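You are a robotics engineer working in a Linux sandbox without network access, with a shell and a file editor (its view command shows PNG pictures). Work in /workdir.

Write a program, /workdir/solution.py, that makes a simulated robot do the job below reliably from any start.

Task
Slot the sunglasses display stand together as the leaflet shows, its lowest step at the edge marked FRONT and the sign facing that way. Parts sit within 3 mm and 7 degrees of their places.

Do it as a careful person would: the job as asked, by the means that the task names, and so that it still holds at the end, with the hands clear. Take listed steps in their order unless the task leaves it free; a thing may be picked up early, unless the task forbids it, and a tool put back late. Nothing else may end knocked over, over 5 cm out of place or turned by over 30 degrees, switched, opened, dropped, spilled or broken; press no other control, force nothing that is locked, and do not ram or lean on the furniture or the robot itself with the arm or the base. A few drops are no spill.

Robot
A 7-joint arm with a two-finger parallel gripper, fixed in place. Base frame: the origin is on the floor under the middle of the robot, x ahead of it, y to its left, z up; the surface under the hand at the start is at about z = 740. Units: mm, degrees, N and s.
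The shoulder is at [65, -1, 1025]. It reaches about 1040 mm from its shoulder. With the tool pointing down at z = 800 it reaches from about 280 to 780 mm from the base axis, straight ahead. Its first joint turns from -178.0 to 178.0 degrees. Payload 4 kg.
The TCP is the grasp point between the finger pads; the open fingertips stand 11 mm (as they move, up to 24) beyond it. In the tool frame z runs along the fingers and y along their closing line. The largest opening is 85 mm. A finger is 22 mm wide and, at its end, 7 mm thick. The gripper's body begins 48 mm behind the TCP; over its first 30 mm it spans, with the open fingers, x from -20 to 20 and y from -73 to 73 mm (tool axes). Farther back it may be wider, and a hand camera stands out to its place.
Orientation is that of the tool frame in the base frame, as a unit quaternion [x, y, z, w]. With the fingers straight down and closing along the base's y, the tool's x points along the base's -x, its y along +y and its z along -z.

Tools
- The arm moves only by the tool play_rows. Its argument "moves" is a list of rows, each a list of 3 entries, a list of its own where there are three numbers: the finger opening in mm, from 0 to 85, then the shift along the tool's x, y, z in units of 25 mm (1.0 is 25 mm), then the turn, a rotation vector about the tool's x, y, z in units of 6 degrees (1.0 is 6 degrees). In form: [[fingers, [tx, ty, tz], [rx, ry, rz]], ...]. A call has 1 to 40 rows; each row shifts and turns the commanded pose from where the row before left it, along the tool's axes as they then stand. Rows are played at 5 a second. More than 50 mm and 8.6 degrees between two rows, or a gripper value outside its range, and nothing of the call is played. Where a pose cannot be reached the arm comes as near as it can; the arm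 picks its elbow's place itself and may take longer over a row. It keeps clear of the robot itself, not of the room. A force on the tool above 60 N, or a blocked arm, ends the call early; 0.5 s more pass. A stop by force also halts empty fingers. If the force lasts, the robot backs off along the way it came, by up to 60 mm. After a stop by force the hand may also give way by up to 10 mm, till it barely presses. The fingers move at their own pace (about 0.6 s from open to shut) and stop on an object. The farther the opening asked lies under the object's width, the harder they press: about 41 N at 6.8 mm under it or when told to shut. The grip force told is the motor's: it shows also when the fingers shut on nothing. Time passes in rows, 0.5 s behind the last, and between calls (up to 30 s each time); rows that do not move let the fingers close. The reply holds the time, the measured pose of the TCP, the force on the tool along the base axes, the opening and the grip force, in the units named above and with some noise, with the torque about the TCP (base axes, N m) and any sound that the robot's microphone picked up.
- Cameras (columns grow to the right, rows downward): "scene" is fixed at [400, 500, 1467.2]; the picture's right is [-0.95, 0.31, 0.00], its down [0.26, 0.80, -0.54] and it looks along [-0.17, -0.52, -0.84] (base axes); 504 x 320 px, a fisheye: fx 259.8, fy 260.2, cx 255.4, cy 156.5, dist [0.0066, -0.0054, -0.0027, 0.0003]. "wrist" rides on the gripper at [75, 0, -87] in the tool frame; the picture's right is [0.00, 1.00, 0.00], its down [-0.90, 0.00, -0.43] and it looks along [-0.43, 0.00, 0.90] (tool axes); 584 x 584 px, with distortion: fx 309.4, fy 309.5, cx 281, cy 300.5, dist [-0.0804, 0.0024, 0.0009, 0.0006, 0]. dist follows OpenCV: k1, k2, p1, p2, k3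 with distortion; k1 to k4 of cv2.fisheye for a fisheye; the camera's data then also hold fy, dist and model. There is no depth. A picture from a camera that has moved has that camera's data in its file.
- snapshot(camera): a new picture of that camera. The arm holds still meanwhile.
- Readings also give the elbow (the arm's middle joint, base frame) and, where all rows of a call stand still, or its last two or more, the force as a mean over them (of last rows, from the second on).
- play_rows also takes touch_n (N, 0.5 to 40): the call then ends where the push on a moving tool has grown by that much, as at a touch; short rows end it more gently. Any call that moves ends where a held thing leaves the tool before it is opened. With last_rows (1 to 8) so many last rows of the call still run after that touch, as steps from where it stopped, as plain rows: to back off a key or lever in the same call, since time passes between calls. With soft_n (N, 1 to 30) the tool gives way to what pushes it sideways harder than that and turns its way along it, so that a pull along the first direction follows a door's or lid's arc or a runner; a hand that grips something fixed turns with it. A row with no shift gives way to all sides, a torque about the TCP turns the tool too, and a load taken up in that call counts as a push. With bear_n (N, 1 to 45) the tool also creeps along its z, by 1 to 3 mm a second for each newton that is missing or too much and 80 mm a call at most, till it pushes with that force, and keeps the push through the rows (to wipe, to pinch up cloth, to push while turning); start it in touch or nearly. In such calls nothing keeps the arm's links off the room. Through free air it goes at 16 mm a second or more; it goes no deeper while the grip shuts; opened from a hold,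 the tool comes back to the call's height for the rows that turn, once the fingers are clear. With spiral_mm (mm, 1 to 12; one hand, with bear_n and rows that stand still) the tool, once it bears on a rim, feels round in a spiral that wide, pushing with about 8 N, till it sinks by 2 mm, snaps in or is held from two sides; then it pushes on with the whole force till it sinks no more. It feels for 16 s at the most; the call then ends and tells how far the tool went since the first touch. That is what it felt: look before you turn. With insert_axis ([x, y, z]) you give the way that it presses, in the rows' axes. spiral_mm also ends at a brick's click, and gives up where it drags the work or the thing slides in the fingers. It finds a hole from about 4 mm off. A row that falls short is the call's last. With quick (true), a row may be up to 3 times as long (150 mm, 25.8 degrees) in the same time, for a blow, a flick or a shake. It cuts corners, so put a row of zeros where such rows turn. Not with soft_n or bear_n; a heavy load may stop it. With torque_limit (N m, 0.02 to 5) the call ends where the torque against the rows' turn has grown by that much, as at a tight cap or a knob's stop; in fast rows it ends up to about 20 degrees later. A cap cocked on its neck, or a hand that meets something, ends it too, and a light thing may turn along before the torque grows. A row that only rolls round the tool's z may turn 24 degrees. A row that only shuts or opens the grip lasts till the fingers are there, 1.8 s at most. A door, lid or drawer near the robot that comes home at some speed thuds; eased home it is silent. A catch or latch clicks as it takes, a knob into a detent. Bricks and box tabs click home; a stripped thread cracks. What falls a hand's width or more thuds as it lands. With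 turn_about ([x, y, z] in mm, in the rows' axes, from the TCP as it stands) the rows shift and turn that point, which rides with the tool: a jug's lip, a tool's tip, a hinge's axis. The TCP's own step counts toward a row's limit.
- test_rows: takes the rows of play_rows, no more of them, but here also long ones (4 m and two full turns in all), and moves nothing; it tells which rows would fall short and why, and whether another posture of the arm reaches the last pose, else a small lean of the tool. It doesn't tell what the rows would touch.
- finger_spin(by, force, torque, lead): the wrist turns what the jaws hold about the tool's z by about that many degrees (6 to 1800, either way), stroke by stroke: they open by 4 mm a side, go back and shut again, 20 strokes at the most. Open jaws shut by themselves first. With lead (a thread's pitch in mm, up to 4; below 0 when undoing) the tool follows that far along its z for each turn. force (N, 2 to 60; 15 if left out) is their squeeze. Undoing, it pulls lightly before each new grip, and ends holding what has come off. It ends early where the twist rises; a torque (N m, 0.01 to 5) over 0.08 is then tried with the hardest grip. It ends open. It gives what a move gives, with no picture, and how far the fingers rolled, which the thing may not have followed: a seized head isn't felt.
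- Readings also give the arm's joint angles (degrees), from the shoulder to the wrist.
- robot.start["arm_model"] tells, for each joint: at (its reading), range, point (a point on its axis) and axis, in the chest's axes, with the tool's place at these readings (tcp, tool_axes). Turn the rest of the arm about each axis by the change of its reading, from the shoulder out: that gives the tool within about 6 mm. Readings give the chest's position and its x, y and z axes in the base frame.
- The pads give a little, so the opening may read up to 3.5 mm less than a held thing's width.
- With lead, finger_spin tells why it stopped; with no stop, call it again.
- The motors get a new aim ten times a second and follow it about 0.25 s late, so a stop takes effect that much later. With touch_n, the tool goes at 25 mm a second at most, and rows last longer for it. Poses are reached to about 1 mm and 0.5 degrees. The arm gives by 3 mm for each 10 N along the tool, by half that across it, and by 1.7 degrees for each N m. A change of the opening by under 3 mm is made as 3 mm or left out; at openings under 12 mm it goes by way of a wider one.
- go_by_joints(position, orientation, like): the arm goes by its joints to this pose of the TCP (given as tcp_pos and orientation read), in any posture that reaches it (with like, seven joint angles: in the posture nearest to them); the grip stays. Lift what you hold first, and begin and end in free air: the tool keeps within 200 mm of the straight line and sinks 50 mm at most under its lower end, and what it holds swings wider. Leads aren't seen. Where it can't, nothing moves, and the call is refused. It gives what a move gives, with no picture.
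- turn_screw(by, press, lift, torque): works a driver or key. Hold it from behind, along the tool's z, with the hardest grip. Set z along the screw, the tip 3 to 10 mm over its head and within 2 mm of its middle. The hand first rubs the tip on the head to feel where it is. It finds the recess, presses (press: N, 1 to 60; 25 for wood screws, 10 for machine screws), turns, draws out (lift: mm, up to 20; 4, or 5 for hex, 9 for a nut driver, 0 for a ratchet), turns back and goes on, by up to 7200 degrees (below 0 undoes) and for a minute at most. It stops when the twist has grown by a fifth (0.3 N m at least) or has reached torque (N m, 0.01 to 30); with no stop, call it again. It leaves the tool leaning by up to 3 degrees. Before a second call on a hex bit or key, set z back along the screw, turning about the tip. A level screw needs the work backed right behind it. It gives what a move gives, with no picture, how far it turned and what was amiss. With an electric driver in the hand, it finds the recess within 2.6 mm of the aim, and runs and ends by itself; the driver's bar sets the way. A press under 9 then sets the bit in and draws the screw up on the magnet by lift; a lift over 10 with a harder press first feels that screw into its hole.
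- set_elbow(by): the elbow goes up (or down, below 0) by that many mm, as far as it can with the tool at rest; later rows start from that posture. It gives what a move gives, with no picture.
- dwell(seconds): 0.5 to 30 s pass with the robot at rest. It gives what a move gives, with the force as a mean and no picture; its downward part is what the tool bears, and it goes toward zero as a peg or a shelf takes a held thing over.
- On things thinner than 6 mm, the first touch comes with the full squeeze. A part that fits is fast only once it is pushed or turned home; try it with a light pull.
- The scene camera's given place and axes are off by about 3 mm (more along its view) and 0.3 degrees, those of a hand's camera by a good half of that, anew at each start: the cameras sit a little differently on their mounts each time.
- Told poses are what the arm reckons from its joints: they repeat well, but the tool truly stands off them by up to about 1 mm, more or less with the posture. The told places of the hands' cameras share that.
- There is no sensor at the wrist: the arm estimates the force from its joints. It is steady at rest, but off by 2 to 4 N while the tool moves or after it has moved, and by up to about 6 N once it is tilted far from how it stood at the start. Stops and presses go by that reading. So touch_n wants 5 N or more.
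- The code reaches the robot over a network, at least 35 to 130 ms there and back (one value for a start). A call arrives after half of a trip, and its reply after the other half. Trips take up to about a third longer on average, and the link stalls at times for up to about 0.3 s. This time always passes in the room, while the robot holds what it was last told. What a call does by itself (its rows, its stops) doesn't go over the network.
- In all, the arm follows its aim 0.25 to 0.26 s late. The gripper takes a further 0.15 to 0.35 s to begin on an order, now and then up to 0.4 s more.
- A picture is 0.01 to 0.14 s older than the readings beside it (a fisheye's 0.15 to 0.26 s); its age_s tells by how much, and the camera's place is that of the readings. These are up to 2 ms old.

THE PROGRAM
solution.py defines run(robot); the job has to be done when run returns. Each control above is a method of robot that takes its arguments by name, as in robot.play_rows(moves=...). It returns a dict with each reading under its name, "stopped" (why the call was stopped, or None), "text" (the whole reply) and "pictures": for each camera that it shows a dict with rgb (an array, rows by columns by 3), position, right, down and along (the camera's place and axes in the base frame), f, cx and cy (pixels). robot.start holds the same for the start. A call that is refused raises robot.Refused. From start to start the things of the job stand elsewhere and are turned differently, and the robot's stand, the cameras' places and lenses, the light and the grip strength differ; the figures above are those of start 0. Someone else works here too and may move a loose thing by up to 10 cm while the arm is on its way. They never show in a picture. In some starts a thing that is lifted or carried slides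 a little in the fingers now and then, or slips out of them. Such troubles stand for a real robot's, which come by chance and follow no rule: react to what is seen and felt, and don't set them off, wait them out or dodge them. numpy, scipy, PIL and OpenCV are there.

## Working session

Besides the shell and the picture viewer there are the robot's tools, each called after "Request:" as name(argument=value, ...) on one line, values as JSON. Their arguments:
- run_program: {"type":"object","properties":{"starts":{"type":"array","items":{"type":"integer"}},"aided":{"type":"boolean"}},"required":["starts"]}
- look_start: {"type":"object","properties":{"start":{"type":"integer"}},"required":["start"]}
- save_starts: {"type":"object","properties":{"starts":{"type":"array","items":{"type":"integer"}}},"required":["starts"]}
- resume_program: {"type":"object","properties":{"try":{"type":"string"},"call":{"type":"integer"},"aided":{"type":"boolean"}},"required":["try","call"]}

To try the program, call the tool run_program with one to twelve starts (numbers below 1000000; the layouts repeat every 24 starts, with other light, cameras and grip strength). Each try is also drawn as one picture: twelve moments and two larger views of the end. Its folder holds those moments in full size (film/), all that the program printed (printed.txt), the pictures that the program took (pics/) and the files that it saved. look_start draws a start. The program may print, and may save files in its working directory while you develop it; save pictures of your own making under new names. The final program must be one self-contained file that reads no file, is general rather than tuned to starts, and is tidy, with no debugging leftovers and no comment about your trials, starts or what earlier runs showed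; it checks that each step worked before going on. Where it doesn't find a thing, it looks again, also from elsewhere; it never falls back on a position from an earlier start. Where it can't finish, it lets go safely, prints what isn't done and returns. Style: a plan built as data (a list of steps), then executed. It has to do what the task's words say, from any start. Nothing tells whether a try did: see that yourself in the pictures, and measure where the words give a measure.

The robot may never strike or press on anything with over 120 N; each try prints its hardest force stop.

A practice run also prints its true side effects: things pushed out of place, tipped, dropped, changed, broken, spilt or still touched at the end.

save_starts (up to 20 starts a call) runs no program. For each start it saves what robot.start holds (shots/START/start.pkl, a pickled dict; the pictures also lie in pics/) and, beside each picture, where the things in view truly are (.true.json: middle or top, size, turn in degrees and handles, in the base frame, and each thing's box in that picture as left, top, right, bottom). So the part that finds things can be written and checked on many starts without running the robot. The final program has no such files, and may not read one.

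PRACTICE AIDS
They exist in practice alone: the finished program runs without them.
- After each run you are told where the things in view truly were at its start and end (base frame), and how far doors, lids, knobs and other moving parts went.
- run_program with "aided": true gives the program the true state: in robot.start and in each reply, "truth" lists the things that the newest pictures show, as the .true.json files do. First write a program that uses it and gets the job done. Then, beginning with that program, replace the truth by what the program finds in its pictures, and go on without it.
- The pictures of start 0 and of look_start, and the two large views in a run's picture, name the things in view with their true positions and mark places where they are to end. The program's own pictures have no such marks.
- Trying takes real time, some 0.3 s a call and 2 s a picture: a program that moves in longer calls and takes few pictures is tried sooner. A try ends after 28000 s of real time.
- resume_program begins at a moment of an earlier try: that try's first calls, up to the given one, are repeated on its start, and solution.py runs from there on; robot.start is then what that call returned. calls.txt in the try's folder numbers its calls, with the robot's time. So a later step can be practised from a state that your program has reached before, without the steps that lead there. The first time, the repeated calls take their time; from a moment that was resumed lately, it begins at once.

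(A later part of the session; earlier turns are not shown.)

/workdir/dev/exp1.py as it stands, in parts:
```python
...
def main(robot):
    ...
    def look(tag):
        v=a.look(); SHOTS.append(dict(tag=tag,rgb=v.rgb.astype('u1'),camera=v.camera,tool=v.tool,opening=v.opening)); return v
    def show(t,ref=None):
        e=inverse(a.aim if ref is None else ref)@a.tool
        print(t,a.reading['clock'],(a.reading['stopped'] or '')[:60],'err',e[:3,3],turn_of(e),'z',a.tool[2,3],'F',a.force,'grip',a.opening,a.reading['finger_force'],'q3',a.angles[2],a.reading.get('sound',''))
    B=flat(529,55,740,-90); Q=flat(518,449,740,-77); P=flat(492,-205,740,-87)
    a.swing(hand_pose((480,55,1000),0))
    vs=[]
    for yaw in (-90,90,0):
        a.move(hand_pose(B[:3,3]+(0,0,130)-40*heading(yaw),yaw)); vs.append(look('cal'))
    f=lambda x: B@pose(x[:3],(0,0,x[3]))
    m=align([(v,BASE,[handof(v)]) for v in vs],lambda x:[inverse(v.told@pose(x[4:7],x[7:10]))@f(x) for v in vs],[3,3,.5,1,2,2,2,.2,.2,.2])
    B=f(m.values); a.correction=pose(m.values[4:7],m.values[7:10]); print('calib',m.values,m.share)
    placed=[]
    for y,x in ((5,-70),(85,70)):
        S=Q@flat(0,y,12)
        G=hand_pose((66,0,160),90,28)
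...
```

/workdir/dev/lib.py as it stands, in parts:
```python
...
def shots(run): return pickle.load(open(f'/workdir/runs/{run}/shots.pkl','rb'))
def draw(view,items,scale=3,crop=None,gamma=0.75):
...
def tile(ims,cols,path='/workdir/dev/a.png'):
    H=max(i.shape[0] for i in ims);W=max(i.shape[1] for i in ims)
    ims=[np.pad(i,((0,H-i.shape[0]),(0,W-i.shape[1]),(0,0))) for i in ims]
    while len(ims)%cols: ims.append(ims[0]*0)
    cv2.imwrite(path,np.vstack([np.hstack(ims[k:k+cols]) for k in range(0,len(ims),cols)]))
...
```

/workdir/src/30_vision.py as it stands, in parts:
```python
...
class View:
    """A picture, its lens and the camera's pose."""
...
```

Request:
run_program(starts=[22,46], aided=true)

```text
start 22: the program crashed; ended at 17 s after 4 calls; force stops 0; side effects: none; picture: runs/008_start22/film.png
truly, at the start (base frame, mm): stepped side middle [523.0, 451.0, 838.0], turned -167.0 degrees; stepped side middle [601.0, 468.0, 838.0], turned -167.0 degrees; cross rail middle [472.0, -206.0, 767.0], turned -87.0 degrees; red nose rest middle [435.0, -132.0, 772.0], turned 30.0 degrees; cross rail middle [530.0, -203.0, 767.0], turned -87.0 degrees; yellow nose rest middle [364.0, -136.0, 772.0], turned -120.0 degrees; cross rail middle [588.0, -201.0, 767.0], turned -87.0 degrees; blue nose rest middle [557.0, -183.0, 772.0], turned -75.0 degrees; header sign middle [440.0, 432.0, 785.0], turned -77.0 degrees; display base middle [529.0, 55.0, 749.0], turned -90.0 degrees; display stand leaflet middle [837.0, 126.0, 873.0], turned -90.0 degrees; left display stand parts board middle [518.0, 449.0, 757.0], turned -77.0 degrees; right display stand parts board middle [492.0, -205.0, 751.0], turned -87.0 degrees
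truly, at the end (base frame, mm): stepped side middle [523.0, 451.0, 838.0], turned -167.0 degrees; stepped side middle [601.0, 468.0, 838.0], turned -167.0 degrees; cross rail middle [472.0, -206.0, 767.0], turned -87.0 degrees; red nose rest middle [435.0, -132.0, 772.0], turned 30.0 degrees; cross rail middle [530.0, -203.0, 767.0], turned -87.0 degrees; yellow nose rest middle [364.0, -136.0, 772.0], turned -120.0 degrees; cross rail middle [588.0, -201.0, 767.0], turned -87.0 degrees; blue nose rest middle [557.0, -183.0, 772.0], turned -75.0 degrees; header sign middle [440.0, 432.0, 785.0], turned -77.0 degrees; display base middle [529.0, 55.0, 749.0], turned -90.0 degrees; right display stand parts board middle [492.0, -205.0, 751.0], turned -87.0 degrees; display stand leaflet middle [837.0, 126.0, 873.0], turned -90.0 degrees; left display stand parts board middle [518.0, 449.0, 757.0], turned -77.0 degrees
Traceback (most recent call last):
  File "solution.py", line 638, in run
    try: main(robot)
         ~~~~^^^^^^^
  File "solution.py", line 651, in main
    a.move(hand_pose(B[:3,3]+(0,0,130)-40*heading(yaw),yaw)); vs.append(look('cal'))
    ~~~~~~^^^^^^^^^^^^^^^^^^^^^^^^^^^^^^^^^^^^^^^^^^^^^^^^^^
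  File "solution.py", line 610, in move
    raise Trouble(f"the hand did not arrive ({stopped or 'out of reach'})")
<run_path>.Trouble: the hand did not arrive (out of reach)

start 46: the program crashed; ended at 16 s after 4 calls; force stops 0; side effects: none; picture: runs/008_start46/film.png
truly, at the start (base frame, mm): stepped side middle [523.0, 451.0, 838.0], turned -167.0 degrees; stepped side middle [601.0, 468.0, 838.0], turned -167.0 degrees; cross rail middle [472.0, -206.0, 767.0], turned -87.0 degrees; red nose rest middle [435.0, -132.0, 772.0], turned 30.0 degrees; cross rail middle [530.0, -203.0, 767.0], turned -87.0 degrees; yellow nose rest middle [364.0, -136.0, 772.0], turned -120.0 degrees; cross rail middle [588.0, -201.0, 767.0], turned -87.0 degrees; blue nose rest middle [557.0, -183.0, 772.0], turned -75.0 degrees; header sign middle [440.0, 432.0, 785.0], turned -77.0 degrees; right display stand parts board middle [492.0, -205.0, 751.0], turned -87.0 degrees; display base middle [529.0, 55.0, 749.0], turned -90.0 degrees
truly, at the end (base frame, mm): stepped side middle [523.0, 451.0, 838.0], turned -167.0 degrees; stepped side middle [601.0, 468.0, 838.0], turned -167.0 degrees; cross rail middle [472.0, -206.0, 767.0], turned -87.0 degrees; red nose rest middle [435.0, -132.0, 772.0], turned 30.0 degrees; cross rail middle [530.0, -203.0, 767.0], turned -87.0 degrees; yellow nose rest middle [364.0, -136.0, 772.0], turned -120.0 degrees; cross rail middle [588.0, -201.0, 767.0], turned -87.0 degrees; blue nose rest middle [557.0, -183.0, 772.0], turned -75.0 degrees; header sign middle [440.0, 432.0, 785.0], turned -77.0 degrees; display base middle [529.0, 55.0, 749.0], turned -90.0 degrees; right display stand parts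 board middle [492.0, -205.0, 751.0], turned -87.0 degrees; display stand leaflet middle [837.0, 126.0, 873.0], turned -90.0 degrees; left display stand parts board middle [518.0, 449.0, 757.0], turned -77.0 degrees
Traceback (most recent call last):
  File "solution.py", line 638, in run
    try: main(robot)
         ~~~~^^^^^^^
  File "solution.py", line 651, in main
    a.move(hand_pose(B[:3,3]+(0,0,130)-40*heading(yaw),yaw)); vs.append(look('cal'))
    ~~~~~~^^^^^^^^^^^^^^^^^^^^^^^^^^^^^^^^^^^^^^^^^^^^^^^^^^
  File "solution.py", line 610, in move
    raise Trouble(f"the hand did not arrive ({stopped or 'out of reach'})")
<run_path>.Trouble: the hand did not arrive (out of reach)
```

```bash
cd /workdir; sed -i 's/for yaw in (-90,90,0):/for yaw in (-85,0,85):/' dev/exp1.py; cat src/*.py dev/exp1.py > solution.py
```

```text
(no output)
```

Request:
run_program(starts=[22], aided=true)

```text
start 22: the program ran to its end; ended at 140 s after 96 calls; force stops 0; side effects: none; picture: runs/009_start22/film.png
truly, at the start (base frame, mm): stepped side middle [523.0, 451.0, 838.0], turned -167.0 degrees; stepped side middle [601.0, 468.0, 838.0], turned -167.0 degrees; cross rail middle [472.0, -206.0, 767.0], turned -87.0 degrees; red nose rest middle [435.0, -132.0, 772.0], turned 30.0 degrees; cross rail middle [530.0, -203.0, 767.0], turned -87.0 degrees; yellow nose rest middle [364.0, -136.0, 772.0], turned -120.0 degrees; cross rail middle [588.0, -201.0, 767.0], turned -87.0 degrees; blue nose rest middle [557.0, -183.0, 772.0], turned -75.0 degrees; header sign middle [440.0, 432.0, 785.0], turned -77.0 degrees; display base middle [529.0, 55.0, 749.0], turned -90.0 degrees; display stand leaflet middle [837.0, 126.0, 873.0], turned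 -90.0 degrees; left display stand parts board middle [518.0, 449.0, 757.0], turned -77.0 degrees; right display stand parts board middle [492.0, -205.0, 751.0], turned -87.0 degrees
truly, at the end (base frame, mm): stepped side middle [529.0, 125.0, 832.0], turned -90.0 degrees; stepped side middle [529.0, -15.0, 832.0], turned -90.0 degrees; cross rail middle [473.0, 54.0, 786.0], turned -90.0 degrees; red nose rest middle [436.0, -131.0, 772.0], turned 30.0 degrees; cross rail middle [516.0, 55.0, 824.0], turned -90.0 degrees; yellow nose rest middle [365.0, -136.0, 772.0], turned -120.0 degrees; cross rail middle [560.0, 55.0, 862.0], turned -90.0 degrees; blue nose rest middle [558.0, -182.0, 772.0], turned -75.0 degrees; header sign middle [440.0, 432.0, 785.0], turned -77.0 degrees; display base middle [529.0, 55.0, 749.0], turned -90.0 degrees; display stand leaflet middle [837.0, 126.0, 873.0], turned -90.0 degrees; right display stand parts board middle [492.0, -205.0, 751.0], turned -87.0 degrees; left display stand parts board middle [518.0, 449.0, 757.0], turned -77.0 degrees
0.04  0.03 -0.13] z 837.3 F [-2.1 -1.3 -1.7] grip 6.0 37.7 q3 -20.4 
down 113.7 stopped in row 3: the force on the tool changed by as much a err [-0.02 -0.5  -3.52] [-0.04  0.03 -0.13] z 837.3 F [-1.9 -2.1 -1.4] grip 6.0 37.2 q3 -20.4 
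open 114.9  err [-0.02 -0.6  -3.52] [-0.04  0.03 -0.13] z 837.3 F [-1.9 -1.9 -1.7] grip 18.0 0.0 q3 -20.4 
  fit [ 1.07 -0.14  1.96  0.3  -0.65  0.06] 181 0.94 [0.21 0.09 0.5  0.4  0.38 0.06]
  fit [ 1.5   0.13  0.42  0.03  0.02 -0.41] 152 0.97 [0.18 0.18 0.36 0.74 0.24 0.06]
at 122.2  err [ 0.08 -0.4   0.95] [ 0.16 -0.02  0.13] z 779.3 F [ 1.5 -3.4 -0.7] grip 18.0 0.0 q3 -17.2 
shut 123.3  err [ 0.48 -0.38  0.15] [ 0.16 -0.02  0.13] z 780.1 F [ 0.7 -3.4 -0.9] grip 6.0 37.4 q3 -17.2 
lift 124.5  err [-0.27 -0.52 -0.13] [ 0.14 -0.01  0.11] z 800.4 F [ 1.8 -2.5 -2.7] grip 6.0 37.9 q3 -17.7 
  fit [-0.48  0.08  0.09  0.02  0.01 -0.15] 65 0.8 [0.11 0.16 0.34 0.29 0.65 0.12]
  fit [ 0.03 -0.27  0.39  0.    0.    0.02] 122 0.97 [0.13 0.11 0.26 0.   0.   0.1 ]
  fit [-0.71 -0.27  1.06 -0.18  0.2   0.11] 333 0.73 [0.26 0.09 0.36 0.05 0.13 0.06]
  fit [-0.34 -0.69  0.64  0.46 -0.08  0.32] 122 0.63 [0.22 0.36 0.37 0.52 0.25 0.22]
off [-0.59 -0.29 42.24] [ 0.13  0.27 -0.07]
hover 129.4  err [-0.12 -0.56 -0.2 ] [-0.11  0.23  0.06] z 906.2 F [-0.1 -3.  -0.8] grip 6.0 37.3 q3 -21.3 
  fit [ 0.26  0.41  0.07 -0.01 -0.1  -0.  ] 62 0.79 [0.11 0.16 0.34 0.3  0.69 0.13]
  fit [0.55 0.97 0.11 0.   0.   0.04] 118 0.97 [0.13 0.11 0.25 0.   0.   0.1 ]
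  fit [-0.75 -0.15  1.   -0.16  0.17  0.03] 341 0.72 [0.26 0.09 0.35 0.05 0.13 0.06]
  fit [-0.38 -0.7   0.59  0.54 -0.15  0.23] 114 0.62 [0.22 0.36 0.37 0.55 0.25 0.22]
off [-0.23 -1.16 34.2 ] [ 0.12  0.17 -0.12]
hover 130.4  err [-0.3  -0.18  0.34] [-0.1   0.15  0.1 ] z 905.6 F [ 1.  -2.9 -1. ] grip 6.0 37.6 q3 -21.3 
down 134.6 stopped in row 18: the force on the tool changed by as much  err [-0.35 -0.63 -3.2 ] [-0.12  0.01  0.28] z 875.2 F [-0.5 -0.5  1.1] grip 6.0 37.0 q3 -20.6 
down 136.0 stopped in row 3: the force on the tool changed by as much a err [-0.25 -0.43 -3.2 ] [-0.12  0.01  0.28] z 875.2 F [-0.4 -0.8  0.9] grip 6.0 37.3 q3 -20.6 
down 137.2 stopped in row 3: the force on the tool changed by as much a err [-0.25 -0.43 -3.2 ] [-0.12  0.01  0.28] z 875.2 F [-1.1 -0.9  0.7] grip 6.0 37.9 q3 -20.6 
open 138.5  err [-0.25 -0.43 -3.2 ] [-0.12  0.01  0.28] z 875.2 F [-0.7 -0.9  0.1] grip 18.0 0.1 q3 -20.6 
  fit [ 0.85 -0.71  1.34  0.26 -0.61 -0.17] 152 0.94 [0.21 0.18 0.52 0.75 0.51 0.07]
```

```bash
cd /workdir; sed -e 's/stopped in row \([0-9]*\): the force on the tool changed by as much.* err/T\1 err/' runs/009_start22/printed.txt | tr -s ' ' | cut -c1-130 | head -62
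cat >> dev/lib.py <<'E'
_P0=pickle.load(open('/workdir/shots/0/start.pkl','rb'))['pictures']['wrist']
def tagged(run):
    out=[]
    for s in shots(run):
        v=View(dict(_P0,rgb=s['rgb']),s['tool'],s['opening']); v.camera=s['camera']; v.tag=s['tag']; v.extra=s; out.append(v)
    return out
E
cat > dev/t.py <<'E'
from lib import *
V=tagged('009_start22'); print([v.tag for v in V])
h=[v for v in V if v.tag in('hover','in')]
tile([draw(h[k],[],1.3,crop=(0,0,584,460)) for k in (1,4,7,13)],2)
E
python3 dev/t.py
```

```text
calib [ 0.64 -0.78 -0.01 0.01 0.09 -0.88 -0.81 -0.14 -0.18 -0.06] 0.976303317535545
 fit [-0.62 -2.36 0.38 0.16 -0.09 -0.13] 309 0.88 [0.23 0.07 0.48 0.08 0.17 0.1 ]
at 24.5 err [-0.19 0.36 0.36] [ 0.19 0.02 -0.17] z 912.0 F [-0.9 -2.4 0.6] grip 40.8 0.1 q3 10.2 
shut 25.9 err [-0.31 -0.17 0.41] [0.07 0.03 0.28] z 911.9 F [-0.8 -2.3 1. ] grip 24.8 38.8 q3 10.5 
lift 27.0 err [-0.28 0.2 -0.03] [-0.04 0.02 0.25] z 922.3 F [-1.1 -2.5 -0.5] grip 24.8 38.7 q3 10.2 
lift 28.0 err [-0.53 -0.65 0.18] [-0.06 0.02 0.36] z 932.0 F [-1.5 -3. -2.6] grip 24.8 38.5 q3 9.9 
lift 28.9 err [-0.78 -0.72 0.04] [-0.06 0.02 0.36] z 942.0 F [-0.1 -3.7 -2.5] grip 24.8 39.0 q3 9.6 
lift 30.1 err [-0.32 -0.31 0.07] [-0.04 0.02 0.25] z 952.2 F [-0.1 -3.3 -1. ] grip 24.8 38.6 q3 9.3 
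 fit [ 0.1 1.56 -2.17 -0.11 -0.55 0.03] 239 0.85 [0.12 0.15 0.61 0.09 0.13 0.1 ]
 fit [-0.19 0.39 -0.05 0. 0. 0.28] 65 1.0 [0.18 0.27 0.43 0. 0. 0.19]
off [ 1.36 1.85 21.82] [-0.08 -0.48 -0.18]
hover 36.3 err [-0.04 -0.44 0.2 ] [-0.27 -0.13 0.13] z 923.3 F [-1.2 -2.4 -1.5] grip 24.8 39.2 q3 -47.7 
 fit [ 0.36 -0.23 -0.51 -0.09 0.24 -0.06] 234 0.84 [0.12 0.14 0.57 0.09 0.12 0.1 ]
 fit [0.19 0.46 0.07 0. 0. 0.08] 56 1.0 [0.17 0.4 0.47 0. 0. 0.2 ]
off [-0.56 -0.27 16.43] [-0.25 0.03 -0.43]
hover 37.2 err [ 0.3 -0.07 0.07] [ 0.09 -0.21 -0.03] z 924.2 F [-1.6 -1.7 -1. ] grip 24.8 38.8 q3 -47.8 
down 39.8 T10 err [ 2.21 -0.12 -3.81] [-0.04 -0.27 -0.16] z 911.3 F [ 0. -1.6 -0.4] grip 24.8 39.1 q3 -47.4 
down 41.1 T4 err [ 2.29 0.08 -3.76] [-0.06 -0.25 -0.08] z 911.3 F [-0.1 -1.6 -0.8] grip 24.8 39.0 q3 -47.4 
down 42.4 T4 err [ 2.21 -0.02 -3.81] [-0.06 -0.25 -0.08] z 911.3 F [-0.2 -2.1 -1.2] grip 24.8 39.1 q3 -47.4 
open 43.6 err [ 2.29 -0.02 -3.76] [-0.06 -0.25 -0.08] z 911.3 F [-0.4 -1.9 -1.8] grip 40.0 0.0 q3 -47.4 
 fit [-1.23 0.32 0.29 0.42 0.21 0.6 ] 311 0.82 [0.55 0.13 0.84 0.08 0.19 0.1 ]
 fit [-0.41 -1.95 0.44 0.16 0.01 -0.2 ] 309 0.9 [0.23 0.07 0.48 0.09 0.17 0.1 ]
at 50.5 err [-0.72 0.4 0.52] [-0.14 0.01 0.08] z 911.5 F [ 1.4 -3.2 0.7] grip 40.0 0.1 q3 20.0 
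shut 51.6 err [-0.37 -0.61 -0.09] [-0.14 0.01 0.08] z 912.2 F [ 0.9 -3.3 -1. ] grip 24.8 38.6 q3 20.0 
lift 52.6 err [-0.56 0.28 0.04] [-0.25 -0. 0.05] z 922.0 F [ 0.5 -1.7 -1.4] grip 24.8 38.7 q3 20.1 
lift 53.5 err [ 0.23 -0.19 -0.11] [-0.25 -0. 0.05] z 932.5 F [-1.5 -2. -1.7] grip 24.8 38.6 q3 20.0 
lift 54.7 err [ 0.49 -0.15 -0.19] [-0.25 -0. 0.05] z 942.7 F [ 0. -2.7 -2. ] grip 24.8 38.5 q3 20.1 
lift 55.9 err [-0.25 -0.14 0.32] [-0.25 -0. 0.05] z 951.9 F [-1.2 -2.7 -2.1] grip 24.8 37.9 q3 20.1 
 fit [-0.77 1.39 -0.26 -0.22 -0.29 0.08] 240 0.82 [0.19 0.13 0.57 0.09 0.14 0.1 ]
 fit [ 0.95 -0.21 0.81 0. 0. -0.25] 98 0.99 [0.26 0.16 0.31 0. 0. 0.15]
off [ 1.45 1.97 22.4 ] [-0.08 -0.58 0.34]
hover 62.8 err [0.2 0.45 0.52] [ 0. -0.13 -0.27] z 922.4 F [-0.6 -1. -1.6] grip 24.8 38.9 q3 -26.4 
 fit [-0.62 0.01 0.03 -0.18 -0.18 -0.06] 238 0.82 [0.14 0.14 0.57 0.09 0.13 0.1 ]
 fit [ 0. -0.23 0.04 0. 0. 0. ] 99 0.99 [0.24 0.15 0.29 0. 0. 0.14]
off [ 1.03 -0.69 16.38] [-0.33 -0.33 0.23]
hover 63.6 err [ 0.01 0.44 -0.35] [-0.1 0.07 -0.22] z 923.2 F [-0.6 -1.5 -2.4] grip 24.8 39.2 q3 -26.6 
down 66.4 T10 err [ 1. -0.69 -0.56] [ 0.11 0.16 -0.2 ] z 906.6 F [-2. -1.3 -0.5] grip 24.8 39.1 q3 -26.5 
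open 67.7 err [ 1. -0.69 -0.56] [ 0.11 0.16 -0.2 ] z 906.6 F [-1.2 -1.3 -0.9] grip 40.0 0.0 q3 -26.5 
 fit [-1.42 2.96 1.07 1.24 0.26 1.3 ] 312 0.76 [0.54 0.17 0.8 0.1 0.19 0.12]
 fit [-0.04 -0.81 0.26 0.46 0.03 -0.41] 223 0.99 [0.18 0.05 0.33 0.21 0.23 0.05]
at 74.2 err [0.2 0.34 0.23] [0.25 0.11 0.06] z 780.0 F [-0.2 -3.2 0. ] grip 18.0 0.1 q3 -14.8 
shut 75.8 err [ 0.2 0.34 -0.07] [0.25 0.11 0.06] z 780.3 F [-0.4 -3.6 0.3] grip 6.0 37.5 q3 -14.8 
lift 76.9 err [ 0.55 -0.54 -0.49] [0.21 0.09 0.05] z 800.8 F [ 1.1 -3.3 -0.5] grip 6.0 37.3 q3 -15.8 
 fit [-0.5 0.82 -2.18 -0.03 -0.18 0.03] 65 0.8 [0.11 0.17 0.35 0.3 0.66 0.13]
 fit [-1.41 0.23 -1.22 0. 0. 0.05] 111 0.95 [0.09 0.11 0.17 0. 0. 0.09]
 fit [-0.43 -0.15 0.49 -0.6 -0.04 0.13] 243 0.87 [0.29 0.07 0.4 0.06 0.2 0.05]
 fit [-0.4 -0.15 -0.24 -0.32 0.04 -0.06] 88 0.67 [0.34 0.37 0.35 0.35 0.27 0.26]
off [ 0.8 0.33 40.64] [-0.06 -0.31 0.09]
hover 82.4 err [-0.12 -0.46 -0.12] [-0.02 0.22 -0.08] z 832.3 F [ 0.7 -2.4 -0.6] grip 6.0 37.1 q3 -21.2 
 fit [ 0.24 0.21 -0.64 -0.01 0.05 -0.03] 66 0.79 [0.12 0.16 0.37 0.29 0.68 0.12]
 fit [ 0.08 0.13 -0.46 0. 0. 0.08] 110 0.98 [0.09 0.11 0.16 0. 0. 0.09]
 fit [-0.33 -0.06 0.53 -0.51 -0.02 -0.01] 226 0.84 [0.29 0.07 0.39 0.06 0.2 0.05]
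 fit [-0.08 -0.28 -0.06 -0.4 -0.04 -0.3 ] 78 0.67 [0.37 0.38 0.36 0.37 0.28 0.26]
off [ 0.07 -0.44 33.97] [ 0.02 0.31 -0.02]
hover 83.3 err [-0.28 -0.21 -0.14] [0.05 0.19 0.09] z 832.5 F [ 0.7 -2.4 -0.7] grip 6.0 37.2 q3 -21.2 
down 87.5 T18 err [-0.11 -0.17 -4.76] [ 0.06 -0.09 0.1 ] z 803.1 F [-0.8 -3.3 0.5] grip 6.0 37.4 q3 -19.2 
down 88.8 T3 err [-0.11 -0.07 -4.76] [ 0.06 -0.09 0.1 ] z 803.1 F [ 0.2 -2.9 1. ] grip 6.0 37.4 q3 -19.3 
down 90.0 T3 err [-0.11 0.03 -4.76] [ 0.06 -0.09 0.1 ] z 803.1 F [-0.7 -2.4 0.4] grip 6.0 37.5 q3 -19.3 
open 91.2 err [-0.11 0.03 -4.76] [ 0.06 -0.09 0.1 ] z 803.1 F [-0.6 -2.4 0. ] grip 18.0 0.0 q3 -19.3 
 fit [ 0.09 -0.24 -0.88 0.5 0.08 -0.14] 178 0.87 [0.2 0.11 0.6 0.45 0.7 0.07]
 fit [ 0.4 -0.08 0.23 0.11 0.09 -0.43] 162 0.96 [0.18 0.13 0.34 0.54 0.24 0.05]
at 98.6 err [-0.12 -0.41 0.36] [0.09 0.06 0.12] z 779.8 F [-0.5 -3.3 -1. ] grip 18.0 0.0 q3 -16.3 
['cal', 'cal', 'cal', 'side', 'hover', 'hover', 'in', 'after', 'side', 'hover', 'hover', 'in', 'after', 'rail', 'hover', 'hover', 'in', 'after', 'rail', 'hover', 'hover', 'in', 'after', 'rail', 'hover', 'hover', 'in', 'after']
```

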